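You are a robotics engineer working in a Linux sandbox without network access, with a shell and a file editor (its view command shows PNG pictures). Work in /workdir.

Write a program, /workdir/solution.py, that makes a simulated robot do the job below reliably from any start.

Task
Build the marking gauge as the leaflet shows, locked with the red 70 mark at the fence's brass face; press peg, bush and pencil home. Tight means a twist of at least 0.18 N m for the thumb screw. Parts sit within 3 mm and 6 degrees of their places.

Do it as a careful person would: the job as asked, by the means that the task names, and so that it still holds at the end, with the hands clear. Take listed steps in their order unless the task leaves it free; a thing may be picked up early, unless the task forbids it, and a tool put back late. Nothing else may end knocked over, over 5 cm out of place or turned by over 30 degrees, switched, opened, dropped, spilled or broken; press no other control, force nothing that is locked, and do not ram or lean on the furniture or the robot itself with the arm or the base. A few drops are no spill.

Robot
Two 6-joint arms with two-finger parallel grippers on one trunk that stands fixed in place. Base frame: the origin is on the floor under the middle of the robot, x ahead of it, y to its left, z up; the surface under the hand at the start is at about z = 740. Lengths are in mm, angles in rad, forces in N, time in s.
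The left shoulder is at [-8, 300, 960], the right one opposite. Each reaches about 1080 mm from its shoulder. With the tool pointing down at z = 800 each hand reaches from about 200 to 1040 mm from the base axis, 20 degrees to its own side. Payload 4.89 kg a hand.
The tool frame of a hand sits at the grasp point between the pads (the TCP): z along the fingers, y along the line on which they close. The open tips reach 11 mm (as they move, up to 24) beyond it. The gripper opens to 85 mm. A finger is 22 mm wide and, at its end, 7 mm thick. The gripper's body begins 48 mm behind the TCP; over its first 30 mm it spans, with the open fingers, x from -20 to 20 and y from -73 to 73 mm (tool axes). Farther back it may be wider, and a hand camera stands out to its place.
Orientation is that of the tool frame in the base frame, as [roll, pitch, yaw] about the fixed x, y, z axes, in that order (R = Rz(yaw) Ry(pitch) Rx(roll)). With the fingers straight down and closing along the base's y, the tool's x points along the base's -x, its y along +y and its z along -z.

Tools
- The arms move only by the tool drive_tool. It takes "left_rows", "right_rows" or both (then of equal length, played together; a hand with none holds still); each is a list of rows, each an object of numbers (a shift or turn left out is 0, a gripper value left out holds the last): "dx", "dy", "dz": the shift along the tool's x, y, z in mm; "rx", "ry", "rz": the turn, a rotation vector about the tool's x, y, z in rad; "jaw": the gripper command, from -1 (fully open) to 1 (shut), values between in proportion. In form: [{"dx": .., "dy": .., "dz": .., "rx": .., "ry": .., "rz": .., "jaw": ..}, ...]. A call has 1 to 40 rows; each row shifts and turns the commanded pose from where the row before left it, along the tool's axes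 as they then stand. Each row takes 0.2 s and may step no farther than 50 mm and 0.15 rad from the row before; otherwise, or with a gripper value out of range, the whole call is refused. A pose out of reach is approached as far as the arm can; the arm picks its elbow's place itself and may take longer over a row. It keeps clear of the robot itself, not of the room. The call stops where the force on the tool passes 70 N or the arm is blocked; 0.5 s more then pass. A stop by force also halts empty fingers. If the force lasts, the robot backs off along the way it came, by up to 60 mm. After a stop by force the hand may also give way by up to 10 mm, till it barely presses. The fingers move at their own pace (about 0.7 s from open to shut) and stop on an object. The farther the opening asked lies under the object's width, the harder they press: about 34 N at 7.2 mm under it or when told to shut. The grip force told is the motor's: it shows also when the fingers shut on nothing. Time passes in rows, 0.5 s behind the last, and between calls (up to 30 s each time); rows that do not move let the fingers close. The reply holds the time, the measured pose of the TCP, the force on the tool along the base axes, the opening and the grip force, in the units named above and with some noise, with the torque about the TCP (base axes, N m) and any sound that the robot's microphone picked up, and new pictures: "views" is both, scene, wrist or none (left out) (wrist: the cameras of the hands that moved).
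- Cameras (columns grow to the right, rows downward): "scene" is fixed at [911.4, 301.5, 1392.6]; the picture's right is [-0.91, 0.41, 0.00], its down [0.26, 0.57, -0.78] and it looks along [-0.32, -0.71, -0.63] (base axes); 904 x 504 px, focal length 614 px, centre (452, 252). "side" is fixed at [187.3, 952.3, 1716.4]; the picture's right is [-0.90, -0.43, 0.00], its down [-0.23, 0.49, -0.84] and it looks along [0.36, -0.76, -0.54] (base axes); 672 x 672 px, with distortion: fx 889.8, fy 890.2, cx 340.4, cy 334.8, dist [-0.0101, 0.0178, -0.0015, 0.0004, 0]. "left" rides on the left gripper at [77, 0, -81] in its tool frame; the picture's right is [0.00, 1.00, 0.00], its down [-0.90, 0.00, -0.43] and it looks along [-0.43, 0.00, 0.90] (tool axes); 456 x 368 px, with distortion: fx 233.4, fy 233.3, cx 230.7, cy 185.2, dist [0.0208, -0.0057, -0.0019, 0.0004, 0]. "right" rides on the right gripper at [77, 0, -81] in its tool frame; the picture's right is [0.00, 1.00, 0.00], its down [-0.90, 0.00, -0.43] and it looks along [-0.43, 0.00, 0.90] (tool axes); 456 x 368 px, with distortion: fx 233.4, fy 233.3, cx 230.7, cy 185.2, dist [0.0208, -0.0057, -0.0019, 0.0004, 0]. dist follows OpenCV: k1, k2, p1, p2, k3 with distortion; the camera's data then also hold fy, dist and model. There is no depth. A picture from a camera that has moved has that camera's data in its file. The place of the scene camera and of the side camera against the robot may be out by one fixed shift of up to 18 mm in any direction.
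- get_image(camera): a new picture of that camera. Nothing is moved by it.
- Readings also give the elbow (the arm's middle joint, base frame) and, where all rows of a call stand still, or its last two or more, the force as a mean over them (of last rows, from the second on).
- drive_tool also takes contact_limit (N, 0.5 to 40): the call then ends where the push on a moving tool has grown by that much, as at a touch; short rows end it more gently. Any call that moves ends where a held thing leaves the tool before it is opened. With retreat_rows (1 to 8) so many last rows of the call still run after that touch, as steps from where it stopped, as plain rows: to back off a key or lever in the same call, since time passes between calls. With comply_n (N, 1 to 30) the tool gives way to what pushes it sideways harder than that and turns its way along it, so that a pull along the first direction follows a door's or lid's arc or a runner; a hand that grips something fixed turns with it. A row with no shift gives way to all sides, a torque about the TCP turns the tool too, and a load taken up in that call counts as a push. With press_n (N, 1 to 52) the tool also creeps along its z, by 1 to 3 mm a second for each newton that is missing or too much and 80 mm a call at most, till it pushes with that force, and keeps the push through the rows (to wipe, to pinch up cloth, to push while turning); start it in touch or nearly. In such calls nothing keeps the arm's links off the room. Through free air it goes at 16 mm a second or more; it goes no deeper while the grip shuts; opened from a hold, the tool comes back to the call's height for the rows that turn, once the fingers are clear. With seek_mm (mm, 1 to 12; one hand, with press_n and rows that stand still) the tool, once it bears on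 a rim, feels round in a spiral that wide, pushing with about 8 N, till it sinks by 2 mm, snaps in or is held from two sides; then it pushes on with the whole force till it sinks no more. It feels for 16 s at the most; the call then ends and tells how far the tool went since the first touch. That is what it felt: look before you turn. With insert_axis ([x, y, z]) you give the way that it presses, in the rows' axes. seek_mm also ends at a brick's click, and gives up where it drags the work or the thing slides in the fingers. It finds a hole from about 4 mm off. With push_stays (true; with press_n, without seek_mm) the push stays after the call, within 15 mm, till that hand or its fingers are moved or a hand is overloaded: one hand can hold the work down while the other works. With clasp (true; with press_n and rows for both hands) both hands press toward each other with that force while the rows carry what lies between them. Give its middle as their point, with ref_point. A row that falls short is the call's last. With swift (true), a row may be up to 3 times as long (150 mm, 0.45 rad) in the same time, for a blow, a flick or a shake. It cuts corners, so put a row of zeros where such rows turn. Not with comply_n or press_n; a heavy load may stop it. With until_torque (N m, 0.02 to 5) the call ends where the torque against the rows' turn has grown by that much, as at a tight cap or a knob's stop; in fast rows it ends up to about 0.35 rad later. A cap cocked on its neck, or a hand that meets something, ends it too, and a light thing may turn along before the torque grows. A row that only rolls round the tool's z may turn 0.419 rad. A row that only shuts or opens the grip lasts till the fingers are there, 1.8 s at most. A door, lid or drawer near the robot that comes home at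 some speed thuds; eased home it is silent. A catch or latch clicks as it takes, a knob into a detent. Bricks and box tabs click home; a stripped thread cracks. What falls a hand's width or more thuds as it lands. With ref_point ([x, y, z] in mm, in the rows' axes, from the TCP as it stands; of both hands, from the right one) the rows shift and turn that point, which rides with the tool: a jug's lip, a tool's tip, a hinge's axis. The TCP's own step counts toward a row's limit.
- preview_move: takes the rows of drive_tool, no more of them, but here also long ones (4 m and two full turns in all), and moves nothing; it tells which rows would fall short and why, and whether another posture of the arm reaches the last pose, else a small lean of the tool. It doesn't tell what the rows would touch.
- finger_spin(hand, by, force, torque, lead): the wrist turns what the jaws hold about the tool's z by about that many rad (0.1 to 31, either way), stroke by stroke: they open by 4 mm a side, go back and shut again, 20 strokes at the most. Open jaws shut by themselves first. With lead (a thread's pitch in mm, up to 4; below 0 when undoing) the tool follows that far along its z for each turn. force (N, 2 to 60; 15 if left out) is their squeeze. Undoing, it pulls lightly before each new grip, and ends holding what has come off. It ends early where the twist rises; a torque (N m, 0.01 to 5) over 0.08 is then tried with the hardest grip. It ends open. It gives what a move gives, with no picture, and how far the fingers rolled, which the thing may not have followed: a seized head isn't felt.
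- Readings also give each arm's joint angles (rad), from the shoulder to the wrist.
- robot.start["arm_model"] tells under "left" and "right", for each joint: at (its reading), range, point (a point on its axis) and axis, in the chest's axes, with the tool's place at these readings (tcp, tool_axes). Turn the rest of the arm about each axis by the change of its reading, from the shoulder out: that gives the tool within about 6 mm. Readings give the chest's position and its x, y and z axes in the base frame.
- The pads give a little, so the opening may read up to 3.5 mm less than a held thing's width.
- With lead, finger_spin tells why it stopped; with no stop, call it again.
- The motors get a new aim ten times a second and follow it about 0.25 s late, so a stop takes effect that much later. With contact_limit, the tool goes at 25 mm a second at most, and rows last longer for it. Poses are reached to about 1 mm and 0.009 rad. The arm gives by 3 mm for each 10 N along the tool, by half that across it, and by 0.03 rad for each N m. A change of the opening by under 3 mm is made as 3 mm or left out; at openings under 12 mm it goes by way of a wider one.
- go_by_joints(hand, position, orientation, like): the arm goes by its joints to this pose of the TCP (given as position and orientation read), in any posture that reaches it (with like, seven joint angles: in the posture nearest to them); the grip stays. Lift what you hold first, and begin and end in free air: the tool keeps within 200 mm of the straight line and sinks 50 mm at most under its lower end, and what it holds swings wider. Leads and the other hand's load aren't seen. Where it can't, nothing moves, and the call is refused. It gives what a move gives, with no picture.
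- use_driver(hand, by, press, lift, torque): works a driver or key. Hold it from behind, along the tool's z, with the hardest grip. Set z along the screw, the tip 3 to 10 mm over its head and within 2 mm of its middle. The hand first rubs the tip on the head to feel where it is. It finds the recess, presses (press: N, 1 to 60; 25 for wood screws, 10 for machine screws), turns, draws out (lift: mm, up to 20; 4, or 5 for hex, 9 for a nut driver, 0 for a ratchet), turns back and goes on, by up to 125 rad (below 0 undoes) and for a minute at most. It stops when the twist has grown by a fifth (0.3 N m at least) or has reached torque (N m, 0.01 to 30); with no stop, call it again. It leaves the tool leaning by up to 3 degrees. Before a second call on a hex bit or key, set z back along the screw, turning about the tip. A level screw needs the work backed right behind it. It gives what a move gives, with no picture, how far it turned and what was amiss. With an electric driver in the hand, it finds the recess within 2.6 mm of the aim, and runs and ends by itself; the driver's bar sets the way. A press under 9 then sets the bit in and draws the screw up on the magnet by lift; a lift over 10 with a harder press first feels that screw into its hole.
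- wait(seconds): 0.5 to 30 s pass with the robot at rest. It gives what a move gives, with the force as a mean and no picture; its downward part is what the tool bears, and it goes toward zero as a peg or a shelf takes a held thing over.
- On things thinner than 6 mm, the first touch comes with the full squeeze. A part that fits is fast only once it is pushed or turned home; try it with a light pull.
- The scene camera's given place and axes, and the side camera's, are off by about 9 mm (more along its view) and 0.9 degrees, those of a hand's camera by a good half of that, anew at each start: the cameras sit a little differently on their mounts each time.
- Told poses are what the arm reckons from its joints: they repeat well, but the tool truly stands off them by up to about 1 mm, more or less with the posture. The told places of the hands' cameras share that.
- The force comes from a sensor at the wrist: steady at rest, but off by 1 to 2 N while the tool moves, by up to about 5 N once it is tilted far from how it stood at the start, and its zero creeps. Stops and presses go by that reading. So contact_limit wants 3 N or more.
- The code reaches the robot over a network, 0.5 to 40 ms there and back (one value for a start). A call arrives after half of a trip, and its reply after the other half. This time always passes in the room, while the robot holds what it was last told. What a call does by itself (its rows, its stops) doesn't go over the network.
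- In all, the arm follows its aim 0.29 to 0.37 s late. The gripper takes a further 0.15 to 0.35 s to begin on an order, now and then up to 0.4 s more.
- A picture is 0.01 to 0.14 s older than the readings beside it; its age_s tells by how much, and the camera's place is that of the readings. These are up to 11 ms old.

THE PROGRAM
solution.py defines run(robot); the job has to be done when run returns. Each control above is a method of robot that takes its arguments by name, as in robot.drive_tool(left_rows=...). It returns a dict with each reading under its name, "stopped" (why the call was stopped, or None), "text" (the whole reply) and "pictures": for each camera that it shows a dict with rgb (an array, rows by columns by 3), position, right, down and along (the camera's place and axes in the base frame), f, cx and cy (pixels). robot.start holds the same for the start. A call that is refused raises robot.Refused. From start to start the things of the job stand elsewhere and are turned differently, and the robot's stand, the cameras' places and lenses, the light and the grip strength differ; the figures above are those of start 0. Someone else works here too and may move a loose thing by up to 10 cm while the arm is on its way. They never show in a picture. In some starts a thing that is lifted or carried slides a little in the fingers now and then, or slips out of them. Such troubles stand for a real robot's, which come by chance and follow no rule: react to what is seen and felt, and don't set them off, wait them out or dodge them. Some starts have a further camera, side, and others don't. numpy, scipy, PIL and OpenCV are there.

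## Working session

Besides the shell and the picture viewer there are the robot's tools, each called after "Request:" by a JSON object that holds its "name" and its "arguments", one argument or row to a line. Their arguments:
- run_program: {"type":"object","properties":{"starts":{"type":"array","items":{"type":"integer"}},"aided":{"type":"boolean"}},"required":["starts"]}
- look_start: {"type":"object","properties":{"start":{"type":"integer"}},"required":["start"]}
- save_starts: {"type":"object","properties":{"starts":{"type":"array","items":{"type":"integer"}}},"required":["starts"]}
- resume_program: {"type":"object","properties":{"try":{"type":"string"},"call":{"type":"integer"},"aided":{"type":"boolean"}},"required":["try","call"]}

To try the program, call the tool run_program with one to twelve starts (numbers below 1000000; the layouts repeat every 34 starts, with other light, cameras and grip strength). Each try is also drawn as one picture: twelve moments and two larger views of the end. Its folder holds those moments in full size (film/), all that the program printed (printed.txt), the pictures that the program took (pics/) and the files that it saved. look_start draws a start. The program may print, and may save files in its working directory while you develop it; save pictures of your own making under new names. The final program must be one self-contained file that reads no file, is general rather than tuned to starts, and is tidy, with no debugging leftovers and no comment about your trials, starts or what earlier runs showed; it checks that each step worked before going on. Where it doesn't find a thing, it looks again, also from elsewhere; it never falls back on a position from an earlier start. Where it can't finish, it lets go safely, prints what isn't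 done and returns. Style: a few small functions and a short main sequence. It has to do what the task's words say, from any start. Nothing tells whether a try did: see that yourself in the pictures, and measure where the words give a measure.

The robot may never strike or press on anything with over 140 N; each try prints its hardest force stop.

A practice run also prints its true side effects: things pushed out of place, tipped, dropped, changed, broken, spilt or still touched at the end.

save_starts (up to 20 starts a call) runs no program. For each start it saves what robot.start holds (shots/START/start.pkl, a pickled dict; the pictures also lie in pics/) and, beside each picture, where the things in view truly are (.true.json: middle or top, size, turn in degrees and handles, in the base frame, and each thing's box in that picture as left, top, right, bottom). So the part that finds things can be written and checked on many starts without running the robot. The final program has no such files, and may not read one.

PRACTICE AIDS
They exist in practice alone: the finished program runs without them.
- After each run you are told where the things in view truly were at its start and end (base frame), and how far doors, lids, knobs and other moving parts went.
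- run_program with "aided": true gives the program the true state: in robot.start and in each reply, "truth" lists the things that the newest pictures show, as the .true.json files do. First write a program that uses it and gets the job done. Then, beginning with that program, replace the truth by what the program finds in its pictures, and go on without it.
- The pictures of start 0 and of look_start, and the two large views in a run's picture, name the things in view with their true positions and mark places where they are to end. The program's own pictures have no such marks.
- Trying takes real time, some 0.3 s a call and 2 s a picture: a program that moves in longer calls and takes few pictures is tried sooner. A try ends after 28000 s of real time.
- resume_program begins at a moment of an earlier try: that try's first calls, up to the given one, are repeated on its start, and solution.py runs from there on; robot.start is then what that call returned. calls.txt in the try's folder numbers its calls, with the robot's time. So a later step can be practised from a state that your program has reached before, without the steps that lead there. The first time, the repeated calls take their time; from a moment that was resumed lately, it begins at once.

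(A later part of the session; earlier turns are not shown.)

```bash
cd /workdir && wc -l src/*.py && cat src/a_geometry.py && cat src/b_vision.py
```

```text
  158 src/a_geometry.py
  309 src/b_vision.py
  169 src/c_arm.py
  152 src/d_bench.py
  211 src/e_handling.py
  274 src/f_job.py
 1273 total
"""Builds the marking gauge: fence, beam, thumb screw, stop peg, bush and pencil.

Lengths are in mm. Poses are 4 x 4 matrices in the robot's base frame. Everything is found with
the hand cameras, which are first calibrated on the grain of the bench.
"""
import functools
import itertools

import cv2
import numpy as np
from scipy.optimize import least_squares
from scipy.spatial import cKDTree
from scipy.spatial.distance import cdist
from scipy.spatial.transform import Rotation

X, Y, Z = np.eye(3)
DEG = np.pi / 180


class Trouble(Exception):
    """A step did not work; the state has to be looked at anew."""


# ---------------------------------------------------------------- geometry

def frame(place=(0, 0, 0), turn=(0, 0, 0)):
    """A pose from a place and a rotation vector or matrix."""
    pose, turn = np.eye(4), np.asarray(turn, float)
    pose[:3, :3] = turn if turn.ndim == 2 else cv2.Rodrigues(turn)[0]
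    pose[:3, 3] = place
    return pose


def inv(pose):
    return np.linalg.inv(pose)


def carry(pose, points):
    return np.asarray(points, float) @ pose[:3, :3].T + pose[:3, 3]


def unit(vector):
    return vector / max(np.linalg.norm(vector), 1e-9)


def rotvec(matrix):
    return Rotation.from_matrix(matrix[:3, :3]).as_rotvec()


def angle(a, b):
    return float(np.arccos(np.clip(unit(a) @ unit(b), -1, 1)))


def heading(vector):
    return float(np.arctan2(vector[1], vector[0]))


def shifted(pose, by):
    return frame(by) @ pose


def turned(pose, turn, about):
    """The pose turned by a rotation vector about a point."""
    return frame(about, turn) @ frame(-np.asarray(about, float)) @ pose


def swing(a, b):
    """The shortest turn that takes direction a to b."""
    return unit(np.cross(a, b)) * angle(a, b)


def down(place=(0, 0, 0), yaw=0, pitch=0):
    """A tool pose that closes level. At yaw 0 its camera is on the robot's side; with a positive
    pitch the fingers point away from the camera's side."""
    return frame(place, Z * yaw) @ frame(turn=Y * (np.pi - pitch))


def box(xs, ys, zs):
    return np.array(list(itertools.product(xs, ys, zs)), float)


def rod(radius, zs, x=0, y=0):
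    around = np.linspace(0, 2 * np.pi, 24, endpoint=False)
    return np.array([(x + radius * np.cos(a), y + radius * np.sin(a), z) for z in zs for a in around])


# ---------------------------------------------------------------- the parts

class Shape:
    """solids: convex bodies. marks: (outline, colour, side it is seen from or None).
    seed: (colour, point, area in mm2) of the patch by which it is first spotted.
    grips: (point, closing axis or None for any radial one, width)."""

    def __init__(self, solids, marks, seed, grips=()):
        self.solids, self.marks, self.seed, self.grips = solids, marks, seed, grips
        self.points = np.vstack(solids)
        self.round = len(solids[0]) > 8
        self.bounds = [(solid.min(0), solid.max(0)) for solid in solids]
        steps = [[np.linspace(a, b, 2 + int((b - a) / 12)) for a, b in zip(*bound)] for bound in self.bounds]
        self.skin = np.vstack([rod(xs[-1], zs)[::3] if self.round else box(xs, ys, zs) for xs, ys, zs in steps])

    def distance(self, pose, points):
        local, found = (points - pose[:3, 3]) @ pose[:3, :3], []
        for low, high in self.bounds:
            over = np.maximum(low - local, local - high)
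            if self.round:
                over[:, :2] = np.c_[np.hypot(local[:, 0], local[:, 1]) - high[0], over[:, 2] * 0 - 99]
            found.append(np.linalg.norm(np.maximum(over, 0), axis=1) + np.minimum(over.max(1), 0))
        return np.min(found, 0)


def turned_shape(rods, colour, grips, marks=()):
    """A round part: z runs from its tip to its head, and its origin is where it seats."""
    solids = [rod(radius, zs) for radius, zs in rods]
    area = sum(2 * radius * (zs[1] - zs[0]) for radius, zs in rods)
    middle = sum(radius * (zs[1] ** 2 - zs[0] ** 2) for radius, zs in rods) / area
    marks = [(solid, colour, None) for solid in solids] + list(marks)
    return Shape(solids, marks, (colour, Z * middle, area), grips)


HOLES = {'peg': 0, 'pencil': 42, 'bush': 84, 'screw': 126}   # along the holder
HOLDER_HEIGHT = 36
BEAM_HOLE, MARK, FACE = 85, 15, 15   # along the beam from its middle; brass face from the fence's
BEAM_TOP, FENCE_TOP = 9.5, 28        # above their middles
SEATS = {'fence': (0, 0, .8), 'screw': (0, 0, 37.5), 'peg': (-BEAM_HOLE, 0, BEAM_TOP),
         'bush': (BEAM_HOLE, 0, BEAM_TOP), 'pencil': (BEAM_HOLE, 0, 11)}   # in the beam's frame
LOOSE = {'screw': 4}                 # how high over its seat a part stands that is only set in

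SHAPES = {
    'fence': Shape(
        [box((-15, 15), (-32.5, 32.5), (-28, 28))],
        [(np.vstack([box((-15, 15), (-32.5, 32.5), (-27, 19)), box((-15, 15), (-30, 30), (-28, 25)),
                     box((-15, 15), (-24, 24), (28,))]), 'walnut', None),
         (rod(7.3, (28,)), 'brass', Z), (rod(4.1, (28,)), 'dark', Z),
         (box((15,), (15, 27), (-25, 22)), 'brass', X), (box((15,), (-27, -15), (-25, 22)), 'brass', X)],
        ('walnut', (0, 0, 0), 2800),
        [((0, 0, 10), Y, 65), ((0, 0, 19), X, 30), ((0, 20, 10), X, 30), ((0, -20, 10), X, 30)]),
    'beam': Shape(
        [box((-100, 100), (-11, 11), (-BEAM_TOP, BEAM_TOP))],
        [(box((-100, 100), (-11, 11), (BEAM_TOP,)), 'pale', Z),
         (rod(7.5, (BEAM_TOP,), BEAM_HOLE), 'dark', Z), (rod(4, (BEAM_TOP,), -BEAM_HOLE), 'dark', Z)],
        ('dark', (BEAM_HOLE, 0, BEAM_TOP), 180),
        [((x, 0, 0), Y, 22) for x in (0, 30, -30, 60, -60, 85, -85)]),
    'holder': Shape(
        [box((-20, 20), (-18, 144), (-HOLDER_HEIGHT, 0)), box((-16, 16), (-35, 161), (-HOLDER_HEIGHT, -33))],
        [(box((-20, 20), (-18, 144), (0,)), 'pale', Z),
         (rod(7, (0, 14)), 'black', None), (rod(5, (0, 52), 0, HOLES['pencil']), 'red', None),
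         (rod(8, (0,), 0, HOLES['bush']), 'dark', Z), (rod(4.4, (0,), 0, HOLES['screw']), 'dark', Z)],
        ('dark', (0, HOLES['bush'], 0), 200)),
    'screw': turned_shape([(13, (0, 12)), (3.7, (-28, 0))], 'brass',
                          [((0, 0, 6), None, 26), ((0, 0, -8), Z, 40), ((0, 0, -17), None, 7.5)]),
    'bush': turned_shape([(10.3, (0, 11)), (7.5, (-18, 0))], 'steel',
                         [((0, 0, 5.5), None, 21), ((0, 0, -3.5), Z, 29), ((0, 0, -14), None, 15)],
                         [(rod(5.4, (11,)), 'dark', Z), (rod(3, (-18,)), 'dark', -Z)]),
    'peg': turned_shape([(7, (0, 14)), (4, (-16, 0))], 'black',
                        [((0, 0, 15), None, 14), ((0, 0, 7), None, 14), ((0, 0, -10), None, 8)]),
    'pencil': turned_shape([(5, (-32, 52))], 'red', [((0, 0, 42), None, 10), ((0, 0, 20), None, 10)]),
}


# ---------------------------------------------------------------- seeing

class View:
    """A picture of a hand camera, with its colours taken relative to the bench's."""

    def __init__(self, picture, tcp, mount, wood=None, hands=()):
        axes = np.array([picture['right'], picture['down'], picture['along']]).T
        self.told = frame(tcp, Rotation.from_matrix(axes).as_matrix())
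        self.pose = self.told @ mount
        self.lens = np.array([[picture['f'], 0, picture['cx'] - .5],
                              [0, picture.get('fy', picture['f']), picture['cy'] - .5], [0, 0, 1]])
        self.dist = np.array(picture.get('dist', np.zeros(5)), float)
        self.log = np.log(cv2.GaussianBlur(picture['rgb'].astype(np.float32), (0, 0), .6) + 8)
        self.wood = np.median(self.log[:240], axis=(0, 1)) if wood is None else wood
        self.colours = colour_maps(self.log - self.wood.astype(np.float32))
        self.free = np.ones(self.log.shape[:2], np.float32)
        for ball in hands:
            depth = self.depth(ball[:3])
            if depth > ball[3] + 10:
                cv2.circle(self.free, self.project(ball[:3]).round().astype(int).tolist(),
                           int(1.1 * picture['f'] * ball[3] / depth + 1), 0, -1)

    def depth(self, points):
        return (points - self.pose[:3, 3]) @ self.pose[:3, 2]

    def project(self, points):
        local = (np.asarray(points, float) - self.pose[:3, 3]) @ self.pose[:3, :3]
        x, y = (np.clip(local[..., i] / np.maximum(local[..., 2], 1), -2, 2) for i in (0, 1))
        k1, k2, p1, p2, k3 = self.dist
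        r = x * x + y * y
        grow = 1 + r * (k1 + r * (k2 + r * k3))
        bent = np.stack([x * grow + 2 * p1 * x * y + p2 * (r + 2 * x * x),
                         y * grow + 2 * p2 * x * y + p1 * (r + 2 * y * y)], -1)
        return bent * np.diag(self.lens)[:2] + self.lens[:2, 2]

    def rays(self, pixels):
        flat = cv2.undistortPoints(np.reshape(pixels, (-1, 1, 2)).astype(float), self.lens, self.dist)
        return np.c_[flat[:, 0], np.ones(len(flat))]


def colour_maps(log):
    """For each colour a map that rises by about 1 from the bench to that colour."""
    light, red, yellow = log.mean(2), log[..., 0] - log[..., 1], log[..., 1] - log[..., 2]
    grey = np.tanh(np.maximum(-(red + yellow), 0) / .16)
    glare = np.clip(-red / .1, 0, 1) * np.clip(light / .15 - 1, 0, 1) * np.clip(1.5 + yellow / .15, 0, 1)
    return {'walnut': np.clip(red / .12, 0, 1) * .8 + np.clip((-light - .5) / .8, 0, 1),
            'brass': np.maximum(np.clip(yellow / .6, 0, 1), glare),
            'red': np.clip((red - np.maximum(yellow, 0) / 2) / .55, 0, 1), 'steel': grey,
            'black': np.clip((-light - .2) / .6 + grey * .3, 0, 1.2),
            'dark': -light / .6, 'pale': light / .3, 'foreign': np.hypot(red / .1, yellow / .13)}


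def sample(image, pixels):
    pixels = np.asarray(pixels, np.float32).reshape(len(pixels), -1, 2)
    return cv2.remap(image, pixels[..., 0], pixels[..., 1], cv2.INTER_LINEAR)


def on_level(camera, rays, z):
    """Where rays of a camera meet the level plane at height z."""
    along = rays @ camera[:3, :3].T
    return camera[:3, 3] + along * ((z - camera[2, 3]) / along[:, 2:])


def level_grid(xs, ys, z, step=1):
    x, y = np.meshgrid(np.arange(*xs, step), np.arange(*ys, step), indexing='ij')
    return np.stack([x, y, np.full(x.shape, z)], -1)


def grain_matches(a, b, grid, reach, half=20):
    """Patches of the bench that two views both show: their rays in each, and weights."""
    maps, seen = [], np.ones(grid.shape[:2], bool)
    for view in (a, b):
        pixels = view.project(grid)
        light = sample(view.colours['pale'], pixels)
        maps.append(cv2.GaussianBlur(light, (0, 0), 1) - cv2.GaussianBlur(light, (0, 0), 4))
        seen &= cv2.erode(sample(view.free, pixels), np.ones((9, 9))) > .5
    found, edge = [], half + reach
    for i, j in itertools.product(*(range(edge, n - edge, 30) for n in seen.shape)):
        patch = np.s_[i - half:i + half + 1, j - half:j + half + 1]
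        if not seen[patch].all():
            continue
        likeness = cv2.matchTemplate(maps[1][i - edge:i + edge + 1, j - edge:j + edge + 1],
                                     maps[0][patch], cv2.TM_CCOEFF_NORMED)
        u, v = np.unravel_index(likeness.argmax(), likeness.shape)
        if likeness[u, v] < .7 or min(u, v) == 0 or max(u, v) == 2 * reach:
            continue
        s = likeness[u - 1:u + 2, v - 1:v + 2].astype(float)
        twist = (s[0, 2] + s[2, 0] - s[0, 0] - s[2, 2]) / 4
        sharp = np.array([[2 * s[1, 1] - s[0, 1] - s[2, 1], twist], [twist, 2 * s[1, 1] - s[1, 0] - s[1, 2]]])
        if np.linalg.eigvalsh(sharp)[0] > 1e-3:
            peak = np.linalg.solve(2 * sharp, [s[2, 1] - s[0, 1], s[1, 2] - s[1, 0]]) + (u, v) - reach
            found.append((grid[i, j], grid[i, j] + (*peak, 0), np.linalg.cholesky(5 * sharp).T))
    if found:
        here, there, weights = map(np.array, zip(*found))
        return a, a.rays(a.project(here)), b, b.rays(b.project(there)), weights


def fit_mount(views, mount, xs, ys, top):
    """The camera's mount and the bench's height at which all views agree about the grain."""
    def misses(guess):
        mount, top = frame(guess[:3], guess[3:6]), guess[6]
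        return np.concatenate([
            np.einsum('nij,nj->ni', weights, (on_level(a.told @ mount, from_a, top)
                                              - on_level(b.told @ mount, from_b, top))[:, :2]).ravel()
            for a, from_a, b, from_b, weights in pairs])

    guess = np.r_[mount[:3, 3], rotvec(mount), top]
    for reach, slack in ((18, 1), (6, .3), (3, .2)):
        grid = level_grid(xs, ys, guess[6])
        pairs = [pair for a, b in itertools.combinations(views, 2) if (pair := grain_matches(a, b, grid, reach))]
        if len(pairs) < len(views):
            raise Trouble('too little of the bench is seen to calibrate a camera')
        guess = least_squares(misses, guess, loss='cauchy', f_scale=slack, x_scale=[1] * 3 + [.005] * 3 + [1]).x
        for view in views:
            view.pose = view.told @ frame(guess[:3], guess[3:6])
    if np.median(np.abs(misses(guess))) > .4:
        raise Trouble('the views of the bench do not agree')
    return frame(guess[:3], guess[3:6]), guess[6]


def hull(pixels):
    """The corners' numbers, and the sides' lengths and outward normals."""
    order = cv2.convexHull(pixels.astype(np.float32), returnPoints=False).ravel()
    sides = np.roll(pixels[order], -1, 0) - pixels[order]
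    lengths = np.maximum(np.hypot(*sides.T), 1e-6)
    return order, lengths, sides[:, ::-1] * (1, -1) / lengths[:, None]


def within(pixels, corners, margin):
    order, _, normals = hull(corners)
    return ((pixels @ normals.T - (corners[order] * normals).sum(1)).max(1) < margin) & (len(order) > 2)


def outlines(shape, pose, view, covers=()):
    """The marks' visible edges: colour, points in the part's frame, pixels and normals."""
    marks = [(points, colour, side, view.project(carry(pose, points))) for points, colour, side in shape.marks
             if side is None or unit(carry(inv(pose), view.pose[:3, 3]) - points.mean(0)) @ side > .2]
    for points, colour, side, corners in marks:
        order, lengths, normals = hull(corners)
        ends = np.cumsum(lengths)
        count = int(np.clip(ends[-1] / 3, 12, 90))
        along = (np.arange(count) + .5) * ends[-1] / count
        index = np.searchsorted(ends, along)
        back = ((ends[index] - along) / lengths[index])[:, None]
        spots = points[order[index]] * back + points[np.roll(order, -1)[index]] * (1 - back)
        pixels, normals = view.project(carry(pose, spots)), normals[index]
        keep = np.minimum(*(sample(view.free, pixels + normals * out)[:, 0] for out in (0, 2))) > .9
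        for other in marks:
            if side is None and other[2] is None and other[0] is not points:
                keep &= ~within(pixels, other[3], 1.5)
        for other, place in covers:
            sight = np.linspace(carry(pose, spots), view.pose[:3, 3], 40)[1:24]
            keep &= other.distance(place, sight.reshape(-1, 3)).reshape(23, -1).min(0) > 1
        if keep.any():
            yield colour, spots[keep], pixels[keep], normals[keep]


def likeness(shape, pose, views, covers=()):
    """From 0 to 1: how much of the part's outline the views show at this pose."""
    total, weight = 0, 1
    for view in views:
        for colour, _, pixels, normals in outlines(shape, pose, view, covers):
            inner, outer = (sample(view.colours[colour], pixels + normals * out) for out in (-1.8, 1.8))
            total += np.clip((inner - outer) / .5, -.3, 1).mean() * len(pixels) ** .5
            weight += len(pixels) ** .5
    return total / weight


def fit(shape, pose, views, slack, axes=np.eye(4), reaches=(6, 4, 3, 2, 2), covers=()):
    """Moves the pose till its edges lie on those in the views. slack: how far it is likely to be
    off along (mm) and about (degrees) the given axes."""
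    slack, axes = np.multiply(slack, [1] * 3 + [DEG] * 3), axes[:3, :3]
    moved = np.zeros(6)
    for reach in reaches:
        normal, pull = np.diag(slack ** -2.), -moved / slack ** 2
        steps = np.arange(-reach, reach + .1, .5)
        for view in views:
            for colour, spots, pixels, normals in outlines(shape, pose, view, covers):
                line = pixels[:, None] + normals[:, None] * steps[:, None]
                fall = (sample(view.colours[colour], line - normals[:, None] * .75)
                        - sample(view.colours[colour], line + normals[:, None] * .75))
                fall = np.maximum(fall, 0) * (sample(view.free, line) > .9) + 1e-6
                best = (np.minimum(fall, .6) + .1 * fall) * np.exp(-.5 * (steps / reach) ** 2)
                near = fall ** 3 * (np.abs(steps - steps[best.argmax(1), None]) < 1.6)
                miss = (near * steps).sum(1) / near.sum(1)
                weight = np.minimum(fall.max(1) / .3, 1) ** 2 / (1 + (miss / (.35 * reach)) ** 2)
                points = carry(pose, spots)
                ways = [*axes.T, *(np.cross(axis, points - pose[:3, 3]) for axis in axes.T)]
                slope = np.array([((view.project(points + way * 1e-3) - pixels) * normals).sum(1) * 1e3
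                                  for way in ways])
                normal += slope * weight @ slope.T
                pull += slope * weight @ miss
        step = np.linalg.solve(normal, pull)
        moved += step
        pose = shifted(turned(pose, axes @ step[3:], pose[:3, 3]), axes @ step[:3])
    return pose


ON_BENCH = (10, 10, .02, .02, .02, 20)
NEARBY = (4, 4, .02, .02, .02, 5)


def stances(name):
    """The ways in which a part can rest: how it is turned, before any turn about the vertical."""
    if not SHAPES[name].round:
        return [frame()]
    leans = {'screw': (90, 71.6, 180), 'bush': (81, 180, 0), 'peg': (79, 180), 'pencil': (90,)}[name]
    return [frame(turn=Y * lean * DEG) for lean in leans]


def resting(name, pose, top):
    """The pose raised or lowered till the part touches the bench."""
    return shifted(pose, Z * (top - carry(pose, SHAPES[name].points)[:, 2].min()))


def patches(name, view, top):
    """Rays to patches that have the part's colour and about its size, with the way they stretch."""
    colour, _, area = SHAPES[name].seed
    strength = view.colours[colour]
    if colour == 'dark':
        strength = cv2.morphologyEx(strength, cv2.MORPH_TOPHAT, np.ones((35, 35))) * .6
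    mask = cv2.morphologyEx((strength * view.free > .55).astype(np.uint8), cv2.MORPH_OPEN, np.ones((3, 3)))
    count, labels, stats, middles = cv2.connectedComponentsWithStats(mask)
    for i in range(1, count):
        ray = view.rays(middles[i])
        depth = view.depth(on_level(view.pose, ray, top + 15)[0])
        if 0 < depth < 450 and .25 < stats[i, 4] * (depth / view.lens[0, 0]) ** 2 / area < 2.5:
            spread = on_level(view.pose, view.rays(np.argwhere(labels == i)[:, ::-1]), top + 15)
            yield ray, heading(np.linalg.eigh(np.cov(spread[:, :2].T))[1][:, 1])


def nearest(views, place, count):
    """The nearest views that have this place in plain sight."""
    showing = [view for view in views if view.depth(place) > 0
               and sample(view.free, view.project(place + box((-8, 8), (-8, 8), [0]))).min() > .9]
    return sorted(showing, key=lambda view: np.linalg.norm(view.pose[:3, 3] - place))[:count]


def search(name, views, top, allowed=lambda place: True, covers=()):
    """The pose that explains the views best, and its likeness."""
    shape, tried = SHAPES[name], []
    turns = np.linspace(0, 2 * np.pi, {'beam': 120, 'holder': 60}.get(name, 8), endpoint=False)
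    for view in views:
        for ray, stretch in patches(name, view, top):
            place, guesses = on_level(view.pose, ray, top + 15)[0], []
            if not allowed(place) or view not in nearest(views, place, 3):
                continue
            for stance, turn in itertools.product(stances(name), turns):
                pose = resting(name, frame(turn=Z * (stretch + turn)) @ stance, top)
                spot = carry(pose, shape.seed[1])
                pose = shifted(pose, on_level(view.pose, ray, spot[2])[0] - spot)
                if turn == 0 or not shape.round or abs(pose[2, 2]) < .9:
                    if len(turns) == 8:
                        pose = fit(shape, pose, [view], ON_BENCH, reaches=(6, 4))
                    guesses.append((likeness(shape, pose, [view]), pose, view))
            tried += sorted(guesses, key=lambda guess: -guess[0])[:3]
    best = None, 0
    for _, pose, view in sorted(tried, key=lambda guess: -guess[0])[:12]:
        near = nearest(views, pose[:3, 3], 3) or [view]
        pose = fit(shape, pose, near, ON_BENCH, reaches=(7, 5, 4, 3, 2), covers=covers)
        best = max(best, (pose, likeness(shape, pose, near, covers)), key=lambda found: found[1])
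    return best


def brass_lead(fence, views):
    """Above 0 if the views show the brass strips on the face where this pose has them."""
    lead = 0
    for view, side in itertools.product(views, (1, -1)):
        facing = unit(carry(inv(fence), view.pose[:3, 3]) - side * FACE * X)[0] * side
        pixels = view.project(carry(fence, box([side * FACE], (-23, -19, 19, 23), (-15, -5, 5, 15))))
        if facing > .15 and sample(view.free, pixels).min() > .9:
            lead += side * facing * (np.median(sample(view.colours['brass'], pixels)) - .25)
    return lead


def mark_error(view, beam):
    """How far the red mark has gone past the fence's brass face. If it is hidden, at least 1.5."""
    def peak(profile):
        weights = np.maximum(profile - profile.max() / 2, 0) * (np.abs(xs - xs[profile.argmax()]) < 2)
        return xs @ weights / weights.sum()

    xs = np.arange(MARK + 25, MARK - 20, -.2)
    pixels = view.project(carry(beam, box(xs, np.arange(-9, 10), [BEAM_TOP]))).reshape(len(xs), -1, 2)
    red, green = (np.exp(sample(view.log[..., i], pixels)) for i in (0, 1))
    face = peak(-np.gradient(np.log(np.percentile(red, 85, axis=1)))) + .8   # the view goes a little into the slot
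    tint = red / np.median(red[:25]) - green / np.median(green[:25])
    tint = (tint[:, 1:6].mean(1) - tint[:, 11:].mean(1)) * (xs > face - 2)
    note('      mark', round(face, 1), round(peak(tint), 1), round(float(tint.max()), 2))
    return face - peak(tint) if tint.max() > .07 else max(face - MARK - .5, 1.5)


def covered(views, grid):
    """Which points of a level grid the views show, but none as bare wood."""
    seen = np.array([sample(view.free, view.project(grid)) > .9 for view in views])
    wood = np.array([sample(view.colours['foreign'], view.project(grid)) < 1 for view in views])
    return (seen.any(0) & ~(seen & wood).any(0)).astype(np.uint8)


def border(views, grid):
    """The line at which the bare bench ends along the grid's rows: a point on it, and its direction."""
    mask = cv2.morphologyEx(covered(views, grid), cv2.MORPH_OPEN, np.ones((3, 7)))
    points = grid[np.arange(len(grid)), mask.argmax(1)][mask.any(1)]
    lines = [(a, unit(b - a)) for a, b in itertools.combinations(points[::5], 2)]
    votes = [(np.abs(np.cross(points - point, way)[:, 2]) < 2).sum() for point, way in lines]
    if max(votes, default=0) < len(grid) / 3:
        raise Trouble('the edge of the free bench is not seen')
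    return lines[np.argmax(votes)]
```

```bash
cd /workdir && cat src/c_arm.py && cat src/d_bench.py
```

```text
# ---------------------------------------------------------------- the arms

def tip(gap):
    """How far the fingertips reach beyond the TCP."""
    return np.sqrt(55.5 ** 2 - (gap / 2 - 6.3) ** 2) - 31.4


def balls(xs, ys, zs, radius):
    points = box(xs, ys, zs)
    return np.c_[points, np.full(len(points), radius)]


@functools.cache
def hand_balls(gap):
    """The hand as balls (x, y, z, radius) in the tool frame."""
    inner, end = gap / 2, tip(gap)
    knuckle, joint = np.array([inner + 19, end - 53]), np.array([51 + gap * .1, -62 - gap * .25])
    finger = np.vstack([
        balls(np.linspace(-7.5, 7.5, 4), [inner + 3.5], end - np.linspace(3.5, 36, 7), 3.7),
        balls(np.linspace(-5, 5, 3), [inner + 7], end - np.linspace(11, 41, 6), 5.7),
        balls((-9, 0, 9), [inner + 6], [end - 49], 8), balls((-9, 9), [inner * .6 + 7], [end * .6 - 60], 10),
        *(balls((-8, 8), [y], [z], 12) for y, z in np.linspace(knuckle, joint, 4))])
    return np.vstack([finger, finger * (1, -1, 1, 1), balls([0], (-18, 0, 18), (-66, -80), 20),
                      balls([0], [0], np.arange(-112, -245, -26), 43), balls([-42], (-8, 8), (-88, -108), 17),
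                      balls([80], [0], [-94], 22), balls([52], [0], [-108], 12)])


class Arm:
    UPPER, FORE, WRIST, HAND = 425, 392, 100, 242   # link lengths; HAND: from the wrist to the TCP
    SPIN = 2.95                                     # range of the last joint, less a margin

    def __init__(self, robot, side):
        self.robot, self.side = robot, side
        self.base = np.add(robot.start['chest position'], robot.start['arm_model'][side]['point'][0])
        self.inward = 1 if side == 'right' else -1
        self.read(robot.start)
        self.aim, self.wood, self.top = self.pose, None, 740.
        self.load = {}   # the parts in the hand, with their poses in the tool frame
        self.other, self.snapped = None, False
        picture = robot.start['pictures'][side]
        self.mount = frame(np.array([picture['right'], picture['down'], picture['along']])
                           @ (picture['position'] - self.pose[:3, 3]))

    def read(self, reply):
        self.pose = frame(reply[self.side + '_position'],
                          Rotation.from_euler('xyz', reply[self.side + '_orientation']).as_matrix())
        self.gap = reply[self.side + '_finger_gap']
        self.force = np.array(reply[self.side + '_force'])
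        self.torque = np.array(reply[self.side + '_wrist_torque'])
        return reply

    def wrist(self, place, along):
        """The wrist's middle, the way its link points and the normal of the arm's plane."""
        middle = place - self.HAND * along
        out = middle - self.base
        turn = heading(out) - self.inward * np.arcsin(134 / max(np.hypot(*out[:2]), 135))
        normal = np.array([-np.sin(turn), np.cos(turn), 0])
        return middle, unit(np.cross(along, normal)), normal * self.inward

    def spin(self, tool):
        link = self.wrist(tool[:3, 3], tool[:3, 2])[1]
        return np.arctan2(link @ tool[:3, 1], -link @ tool[:3, 0])

    def links(self, tool):
        """The arm as balls when the tool is at this pose, or None if it does not get there."""
        middle, link, normal = self.wrist(tool[:3, 3], tool[:3, 2])
        end, shoulder = middle - self.WRIST * link, self.base + 134 * normal
        span = np.linalg.norm(end - shoulder)
        if not 215 < span < 808 or abs(self.spin(tool)) > self.SPIN or abs(tool[:3, 2] @ normal) > .9:
            return None
        way, part = unit(end - shoulder), (self.UPPER ** 2 - self.FORE ** 2 + span ** 2) / (2 * span)
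        elbow = shoulder + part * way + np.sqrt(self.UPPER ** 2 - part ** 2) * unit(Z - way[2] * way)
        tubes = [(middle + 20 * link, end, 45, 4), (end + 15 * normal, end - 147 * normal, 47, 5),
                 (end - 127 * normal, elbow - 127 * normal, 45, 6), (elbow, elbow - 135 * normal, 62, 3)]
        return np.vstack([np.c_[np.linspace(a, b, n), [radius] * n] for a, b, radius, n in tubes])

    def hand(self, tool=None, gap=None):
        body = hand_balls(round(self.gap if gap is None else gap))
        return np.c_[carry(self.pose if tool is None else tool, body[:, :3]), body[:, 3]]

    def line(self, start, end, step=45, turn=.13):
        """Poses on the way from start to end; the last joint turns evenly and so stays in its range."""
        first, last, tilt = self.spin(start), self.spin(end), swing(start[:3, 2], end[:3, 2])
        if np.linalg.norm(rotvec(inv(start) @ end)) < .3:
            last = first + (last - first + np.pi) % (2 * np.pi) - np.pi
        count = max(1, int(np.ceil(np.linalg.norm(end[:3, 3] - start[:3, 3]) / step)),
                    int(np.ceil(abs(last - first) / turn)))
        while True:
            poses = [start]
            for share in np.arange(1, count) / count:
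                place = start[:3, 3] + share * (end[:3, 3] - start[:3, 3])
                along = frame(turn=tilt * share)[:3, :3] @ start[:3, 2]
                link = self.wrist(place, along)[1]
                poses.append(frame(place, np.array([-link, np.cross(link, along), along]).T)
                             @ frame(turn=Z * (first + share * (last - first))))
            poses.append(end)
            if all(np.trace(a[:3, :3].T @ b[:3, :3]) > 1 + 2 * np.cos(turn * 1.05) for a, b in zip(poses, poses[1:])):
                return poses[1:]
            count += 1 + count // 6

    def drive(self, rows, **options):
        """Plays rows and tells why they were stopped, if they were."""
        reply = self.robot.drive_tool(**{self.side + '_rows': rows}, **options)
        stopped = self.other.read(self.read(reply))['stopped']
        self.snapped |= 'heard: snap' in reply['text']
        if stopped:
            self.aim, self.other.aim = self.pose, self.other.pose
        if self.load and (self.gap < 3 or 'left the tool' in (stopped or '')):
            raise Trouble(f'the {[*self.load][0]} has slipped out of the fingers')
        return stopped

    def follow(self, poses, **options):
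        steps = [inv(a) @ b for a, b in zip([self.aim] + poses, poses)]
        rows = [dict(zip(('dx', 'dy', 'dz', 'rx', 'ry', 'rz'), np.r_[step[:3, 3], rotvec(step)].round(6).tolist()))
                for step in steps]
        self.aim = poses[-1]
        for first in range(0, len(rows), 40):
            if stopped := self.drive(rows[first:first + 40], **options):
                return stopped

    def move(self, *stations, step=45):
        """Goes through free air."""
        poses = [self.aim]
        for station in stations:
            poses += self.line(poses[-1], station, step) + [station]
        stopped = self.follow(poses[1:])
        if stopped or np.linalg.norm(self.pose[:3, 3] - self.aim[:3, 3]) > 12:
            self.aim = self.pose
            raise Trouble(f'the {self.side} arm did not get through: {stopped or "it fell short"}')

    def settle(self, target, point=(0, 0, 0), within=.5):
        """Corrects the pose till a point of the tool is where it should be."""
        for _ in range(4):
            miss, twist = carry(target, point) - carry(self.pose, point), rotvec(target @ inv(self.pose))
            if np.linalg.norm(miss) < within and np.linalg.norm(twist) < .009:
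                break
            twist *= np.linalg.norm(twist) > .007
            self.move(shifted(turned(self.aim, twist, carry(self.aim, point)), miss))
        self.aim = target

    def feel(self, target, force=5, step=3):
        """Goes gently towards the target, and tells whether it touched something on the way."""
        return bool(self.follow(self.line(self.aim, target, step), contact_limit=force))

    def twist(self, by, step=.4, **options):
        """Turns about the tool's axis, and tells whether that was stopped."""
        count = int(abs(by) / step) + 1
        return bool(self.follow([self.aim @ frame(turn=Z * by * (i + 1) / count) for i in range(count)], **options))

    def grip(self, gap):
        self.drive([{'jaw': float(np.clip(1 - gap / 42.5, -1, 1))}])

    def look(self):
        picture = self.robot.get_image(camera=self.side)['pictures'][self.side]
        hands = np.vstack([arm.hand() for arm in (self, self.other)])
        return View(picture, self.pose[:3, 3], self.mount, self.wood, hands)

    def calibrate(self, x, y, yaw):
        """Finds the camera's true mount and the bench's height from views of the bench around x, y."""
        views = []
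        for height, turn, pitch in ((200, -70, 0), (200, 70, 0), (130, 70, 0), (130, 0, 28), (130, 0, 0),
                                    (130, 0, -32), (130, -70, 0), (200, 0, 0)):
            self.move(down((x, y, self.top + height), yaw + turn * DEG, pitch * DEG))
            views.append(self.look())
        self.mount, self.top = fit_mount(views, self.mount, (x - 180, x + 180), (y - 200, y + 200), self.top)
        self.wood = np.median([view.wood for view in views], 0)
        return views


# ---------------------------------------------------------------- the bench

class Bench:
    """What is where, and how the hands get about between it."""
    LEAFLET_LEAN, CLUTTER_HEIGHT = 57 * DEG, 62

    def __init__(self, robot):
        self.robot = robot
        self.left, self.right = Arm(robot, 'left'), Arm(robot, 'right')
        self.left.other, self.right.other = self.right, self.left
        self.top = self.right.top
        self.parts = {}       # where the parts were last seen or left
        self.mounted = {}     # those that ride on the beam, with their heights over their seats
        self.lost = set()     # those that have to be looked for
        self.planes = []      # wall and leaflet, as point and normal
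        self.clutter = None   # the spots where other things stand

    def seat(self, name, height=0):
        return self.pose('beam') @ frame(SEATS[name] + Z * height)

    def pose(self, name):
        if name in self.mounted:
            return self.seat(name, self.mounted[name])
        for arm in (self.left, self.right):
            if name in arm.load:
                return arm.pose @ arm.load[name]
        return self.parts[name]

    def covers(self, name):
        """The parts that may hide this one."""
        place = self.pose(name)[:3, 3] if name in self.parts else None
        return [(SHAPES[other], self.pose(other)) for other in self.parts if other != name
                and (place is None or SHAPES[other].distance(self.pose(other), place[None]) < 110)]

    def space(self, balls, without=()):
        """How much room these balls have to spare."""
        points, radius = balls[:, :3], balls[:, 3]
        gaps = [] if 'bench' in without else [points[:, 2] - self.top - 1.5]
        gaps += [(points - point) @ normal - 4 - radius / 5 for point, normal in self.planes]
        gaps += [SHAPES[name].distance(self.pose(name), points) - 1.5 for name in self.parts if name not in without]
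        if self.clutter:
            above = np.maximum(points[:, 2] - self.top - self.CLUTTER_HEIGHT, 0)
            gaps.append(np.hypot(self.clutter.query(points[:, :2], distance_upper_bound=100)[0], above) - 6)
        return (np.min(gaps, 0) - radius).min()

    def room(self, arm, tool, gap=None, load=None, without=()):
        """How much room the arm and its load have to spare with the tool at this pose."""
        links = arm.links(tool)
        if links is None:
            return -99
        body, other, without = np.vstack([arm.hand(tool, gap), links]), arm.other, (*arm.load, *without)
        beside = other.hand() if other.links(other.pose) is None else np.vstack([other.hand(), other.links(other.pose)])
        rooms = [self.space(body, without),
                 (cdist(body[:, :3], beside[:, :3]) - body[:, 3:] - beside[:, 3]).min() - 8]
        for name, pose in (arm.load if load is None else load).items():
            skin = carry(tool @ pose, SHAPES[name].skin)
            rooms.append(self.space(np.c_[skin, np.zeros(len(skin))], without))
        return min(rooms)

    def go(self, arm, target):
        """Takes the tool to the target by the lowest free way."""
        start = arm.aim
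        need = min(12, self.room(arm, start) - 1, self.room(arm, target) - 1)
        middle = down((self.parts['holder'][0, 3] - 250, -230 * arm.inward, 0), arm.inward * 30 * DEG)
        routes = [[]]
        for by_middle, rise in itertools.product((0, 1), (0, 30, 70, 120)):
            level = max(start[2, 3], target[2, 3]) + rise
            routes.append([shifted(pose, Z * (level - pose[2, 3])) for pose in (start, *[middle] * by_middle, target)])
        for route in routes:
            stations = [start, *route, target]
            if all(self.room(arm, pose) > need for a, b in zip(stations, stations[1:]) for pose in arm.line(a, b, 15)):
                return arm.move(*stations[1:], step=30 if arm.load else 45)
        raise Trouble(f'no free way for the {arm.side} arm')

    def park(self, arm):
        self.go(arm, down((450, 300, 1050) if arm is self.left else (self.parts['holder'][0, 3] - 100, -380, 1000)))

    def explore(self):
        """Calibrates the cameras and finds the holder, the room's limits and all parts."""
        left, right = self.left, self.right
        left.move(down((450, 300, 1050)))
        right.move(down((560, -300, 1010)))
        last = right.calibrate(560, -280, 0)[-1]
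        self.top = left.top = right.top
        right.move(down((640, -330, 1020)))
        holder, score = search('holder', [right.look(), last], self.top)
        if score < .5:
            raise Trouble('the holder is not found')
        self.parts, self.planes = {'holder': holder}, []
        views = self.scan()
        holder = self.parts['holder'] = fit(SHAPES['holder'], holder, nearest(views, carry(holder, Y * 84), 3), ON_BENCH)
        x, y = holder[:2, 3]
        point, way = border(views, level_grid((x - 280, x + 40), (y - 230, y - 50), self.top, 2)[:, ::-1])
        self.planes.append((point, np.cross(Z, way)))
        point, way = border(views, level_grid((x + 40, x + 200), (y + 40, y + 360), self.top, 2).swapaxes(0, 1))
        self.planes.append((point, np.cross(Z, way) * np.sin(self.LEAFLET_LEAN) + Z * np.cos(self.LEAFLET_LEAN)))
        grid = level_grid((x - 300, x + 100), (y + 475, y + 640), self.top, 3)
        self.clutter = cKDTree(grid[cv2.morphologyEx(covered(views, grid), cv2.MORPH_OPEN, np.ones((2, 2))) > 0, :2])
        self.parts.update({name: holder @ frame(Y * HOLES[name]) for name in ('peg', 'pencil')})
        self.park(right)
        left.move(down((x - 270, -100, 1000)))
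        left.calibrate(x - 270, -100, -30 * DEG)
        self.park(left)
        self.lost = {name for name in ('fence', 'beam', 'screw', 'bush') if not self.find(name, views)}

    def scan(self, places=None, aside=0):
        """Views from above, by default of the whole bench."""
        x, y = self.parts['holder'][:2, 3]
        whole = [(x + dx, y + dy) for dx, dy in ((-10, 80), (-10, 220), (-10, 360), (-190, 360), (-190, 220), (-190, 80))]
        views = []
        for place in places or whole:
            tool = down((min(place[0] - aside, x), max(place[1] + aside, y + 80), self.top + 190))
            if self.room(self.right, tool) > 10:
                self.go(self.right, tool)
                views.append(self.right.look())
        return views

    def recover(self, name):
        """Looks for a lost part around its last place, and then everywhere."""
        x, y = self.parts[name][:2, 3] if name in self.parts else self.parts['holder'][:2, 3] + (-100, 200)
        views = []
        for places, aside in (([(x + 20, y - 50), (x + 20, y + 50)], 0), (None, 0), (None, 70)):
            views += self.scan(places, aside)
            if self.find(name, views):
                return self.lost.discard(name)

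    def find(self, name, views):
        """Searches the views for a part on the bench, on top of another thing, or in one of its holes."""
        def in_the_open(place):
            return all((place - point) @ normal > 0 for point, normal in self.planes)

        shape, covers = SHAPES[name], [(SHAPES[other], self.pose(other)) for other in self.parts if other != name]
        found = [search(name, views, self.top, in_the_open, covers)]
        for other, pose in covers * shape.round:
            if not other.round:
                found.append(search(name, views, carry(pose, other.points)[:, 2].max(),
                                    lambda place: other.distance(pose, place[None] * (1, 1, 0) + Z * pose[2, 3]) < 3, covers))
        holes = [self.parts['holder'] @ frame(Y * HOLES[name])] if name in ('peg', 'pencil') else []
        for pose in holes + ([self.seat(name, LOOSE.get(name, 0))] if self.mounted else []):
            if near := nearest(views, pose[:3, 3], 3):
                pose = fit(shape, pose, near, NEARBY, covers=covers)
                found.append((pose, likeness(shape, pose, near, covers)))
        pose, score = max(found, key=lambda option: option[1])
        note('found', name, desc(name, pose), [round(float(option[1]), 2) for option in found]); truth(name)
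        if score > .55:
            wrong_way = name == 'fence' and brass_lead(pose, views) < 0
            self.parts[name] = pose @ frame(turn=Z * np.pi * wrong_way)
            if self.mounted and np.linalg.norm((pose - self.seat(name))[:3, 3]) < 9 and pose[2, 2] > .9:
                self.mounted[name] = LOOSE.get(name, 0)
        return score > .55
```

```bash
cd /workdir && cat src/e_handling.py
```

```text
# ---------------------------------------------------------------- taking and putting

OPEN = 14    # how much wider than a part the fingers open
HOVER = 60   # how far a hand stays back to look


def back(tool, by=HOVER):
    return tool @ frame(-Z * by)


def closings(shape, pose, axis):
    """The lines along which the fingers can close on a part; without an axis, the radial ones."""
    if axis is None:
        return rod(1, [0]) @ pose[:3, :3].T if abs(pose[2, 2]) > .9 else np.outer((1, -1), unit(np.cross(Z, pose[:3, 2])))
    slants = (0, .15, -.15, .3, -.3) if shape.round else (0,)
    return [unit(pose[:3, :3] @ axis + Z * slant) * sign for sign in (1, -1) for slant in slants]


def grasps(shape, pose, grips):
    """Ways to hold a part: a cost, the tool's pose and the width."""
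    shifts = [*itertools.product([0], (0, 3, 5, 7, 9)), *itertools.product((6, -6), (5, 7.5)), (8, 10), (-8, 10)]
    for rank, (point, axis, width) in enumerate(grips):
        ways = [(pitch ** 2 / 150 + abs(across) + short,
                 frame(turn=Y * pitch * DEG) @ frame((across, 0, 13 - tip(width) - short)))
                for pitch in np.arange(-60, 61, 7.5) for across, short in shifts]
        for closing in closings(shape, pose, axis):
            along = unit(closing * closing[2] - Z)
            upright = frame(carry(pose, point), np.array([np.cross(closing, along), closing, along]).T)
            for cost, way in ways if abs(closing[2]) < .4 else ():
                tool = upright @ way
                yield cost + rank * 12 + 40 * abs(closing[2]) + 25 * max(-tool[2, 0], 0), tool, width


def graspable(bench, name, tool, width):
    """Whether the right hand can come in to this pose, close on the part and lift it."""
    arm, wide = bench.right, min(width + OPEN, 85)
    return (all(bench.room(arm, shifted(tool, Z * up), width, {}, (name,)) > 0 for up in (0, 25, 50))
            and all(bench.room(arm, back(tool, by), wide, {}) > by / 15 for by in (0, 15, 35, HOVER)))


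def puttable(bench, name, goal, tool, width):
    """Whether the right hand can bring the part down to the goal, let go of it and leave."""
    wide = min(width + OPEN, 85)
    return all(bench.room(bench.right, pose, gap, {}, (name,)) > spare for pose, gap, spare in (
        (tool, width, 0), (tool, wide, 0), (shifted(tool, Z * 45), width, 6), (back(tool, 25), wide, 0), (back(tool), wide, 4)))


def best_goal(bench, name, goals, hold, width, spin=0):
    """The goal to which the part is best brought with this hold."""
    ends = np.array(goals) @ hold
    fitting = np.flatnonzero((ends[:, 2, 2] < -.45) & (np.abs(ends[:, 2, 1]) < .4))
    for i in sorted(fitting, key=lambda i: abs(bench.right.spin(ends[i]) - spin / 3) + i / 100)[:30]:
        if puttable(bench, name, goals[i], ends[i], width):
            return goals[i]


def choose(bench, name, goals, grips=None):
    """The best hold (the tool's pose in the part's frame) with which the part gets to a goal, its
    width and that goal."""
    pose, options = bench.parts[name], []
    for cost, tool, width in grasps(SHAPES[name], pose, grips or SHAPES[name].grips) if goals else ():
        ends = np.array(goals) @ inv(pose) @ tool
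        lean = np.arccos(np.clip(-ends[:, 2, 2].min(), -1, 1)) / DEG
        if lean < 63:
            options.append((cost + lean ** 2 / 150, tool, width))
    for _, tool, width in sorted(options, key=lambda option: option[0]):
        hold = inv(pose) @ tool
        if graspable(bench, name, tool, width):
            goal = best_goal(bench, name, goals, hold, width, bench.right.spin(tool))
            if goal is not None:
                return hold, width, goal


def all_round(pose):
    """A round part's pose at any turn about its own axis."""
    return [pose @ frame(turn=Z * turn * 15 * DEG) for turn in range(24)]


def vacant(bench, name, pose, margin):
    skin = carry(pose, SHAPES[name].skin)
    return bench.space(np.c_[skin, [margin] * len(skin)], (name, 'bench')) > 0


def free_places(bench, name, suits=lambda: True, lean=None):
    """Resting poses in the open, of which suits() holds when the part is there."""
    x, now, found = bench.parts['holder'][0, 3], bench.parts[name], []
    stance = frame(turn=Y * lean) if lean else stances(name)[0]
    for dx, y, yaw in itertools.product((-160, -110, -200), (-300, -250, -350, -200, -400), (135, 225, 90, 270, 45, 315)):
        pose = bench.parts[name] = resting(name, frame((x + dx, y, 0), Z * yaw * DEG) @ stance, bench.top)
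        if len(found) < 8 and vacant(bench, name, pose, 40) and suits():
            found.append(pose)
    bench.parts[name] = now
    return [turn for pose in found for turn in (all_round(pose) if SHAPES[name].round else [pose])]


def spot(bench, arm, name):
    """Looks at a part from where the hand is, and tells whether it is about where it was thought to be."""
    shape, covers, old, view = SHAPES[name], bench.covers(name), bench.pose(name), arm.look()
    pose = fit(shape, old, [view], NEARBY, reaches=(8, 6, 4, 3, 2, 2), covers=covers)
    score, moved = likeness(shape, pose, [view], covers), (pose - old)[:3, 3]
    note('spot', arm.side, name, desc(name, pose), round(float(score), 2), 'moved', moved); truth(name)
    if score < .5 or np.linalg.norm(moved) > 8:
        return False
    if name in bench.mounted:
        bench.parts['beam'] = shifted(bench.parts['beam'], moved)
    else:
        bench.parts[name] = pose
    if name == 'fence' and brass_lead(pose, [view]) < -.1:
        bench.parts[name] = pose @ frame(turn=Z * np.pi)
        raise Trouble('the fence has its brass face on the other side')
    return True


def lose(bench, name, how):
    bench.mounted.pop(name, None)
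    bench.lost.add(name)
    return Trouble(f'the {name} is not {how}')


def close_on(arm, tool, width):
    """Comes in along the tool's axis and grips; tells whether the fingers found that width."""
    arm.move(back(tool, 25))
    arm.settle(back(tool, 25))
    if not arm.feel(tool, 8, 5):
        arm.settle(tool)
        arm.grip(0)
        note('gripped', arm.side, arm.gap, 'of', width, arm.force)
        if abs(arm.gap + 1 - width) < 4:
            return True
        arm.grip(width + OPEN)
    arm.move(back(arm.aim))


def take(bench, arm, name, hold, width):
    note('take', name, 'hold', hold[:3, 3], 'width', width, 'along', (bench.parts[name] @ hold)[:3, 2] * 10)
    arm.grip(width + OPEN)
    bench.go(arm, back(bench.parts[name] @ hold))
    if not spot(bench, arm, name):
        raise lose(bench, name, 'where it was')
    tool = bench.parts[name] @ hold
    if not close_on(arm, tool, width):
        raise lose(bench, name, 'in the fingers')
    off = inv(tool) @ arm.pose   # the fingers centre and square the part; the rest of this stays
    arm.load = {name: inv(hold @ frame(off[:3, 3] * (1, 0, 1), rotvec(off) * Y))}


def fetch(bench, name, goals, grips=None):
    """Picks a part up so that it can be brought to one of the goals, which is handed back. If need
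    be, it is first moved into the open."""
    def pick(hold, width, goal):
        take(bench, bench.right, name, hold, width)
        bench.right.move(shifted(bench.right.aim, Z * (45 if name in ('peg', 'pencil') else 18)), step=15)
        return goal

    def direct():
        return choose(bench, name, goals, grips)

    if name in bench.lost:
        raise Trouble(f'the {name} is not found')
    if not direct() and (way_out := choose(bench, name, free_places(bench, name, lambda: not goals or direct()))):
        put(bench, bench.right, pick(*way_out))
    if chosen := direct():
        return pick(*chosen)
    raise Trouble(f'no grip on the {name} is free')


def let_go(bench, arm):
    bench.parts.update({name: arm.pose @ pose for name, pose in arm.load.items()})
    arm.load = {}
    arm.grip(arm.gap + OPEN)
    arm.move(back(arm.aim), step=20)


def put(bench, arm, goal):
    """Sets the held part down on the bench."""
    (name, held), = arm.load.items()
    tool = goal @ inv(held)
    bench.go(arm, shifted(tool, Z * 18))
    arm.feel(shifted(tool, Z * -6), 4, 2)
    let_go(bench, arm)
    bench.parts[name] = goal


def relocate(bench, name, goals):
    put(bench, bench.right, fetch(bench, name, goals))


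def tidy(bench):
    """After a mishap: empties the hands, and looks for what is lost."""
    for arm in (bench.left, bench.right):
        for name, held in arm.load.items():
            pose = bench.pose(name)
            if arm.gap < 3:
                let_go(bench, arm)
            elif SHAPES[name].round:
                arm.move(shifted(arm.aim, Z * 40), step=15)
                goal = best_goal(bench, name, free_places(bench, name, lean=60 * DEG), inv(held), arm.gap)
                if goal is None:
                    raise Trouble(f'no place for the {name} is free')
                put(bench, arm, goal)
            else:
                arm.feel(shifted(arm.aim, (resting(name, pose, bench.top - 6) - pose)[:3, 3]), 4, 2)
                let_go(bench, arm)
            bench.parts[name] = resting(name, bench.parts[name], bench.top)
            bench.lost.add(name)
    if bench.lost and not bench.mounted:
        bench.park(bench.left)
    for name in sorted(bench.lost):
        bench.recover(name)
```

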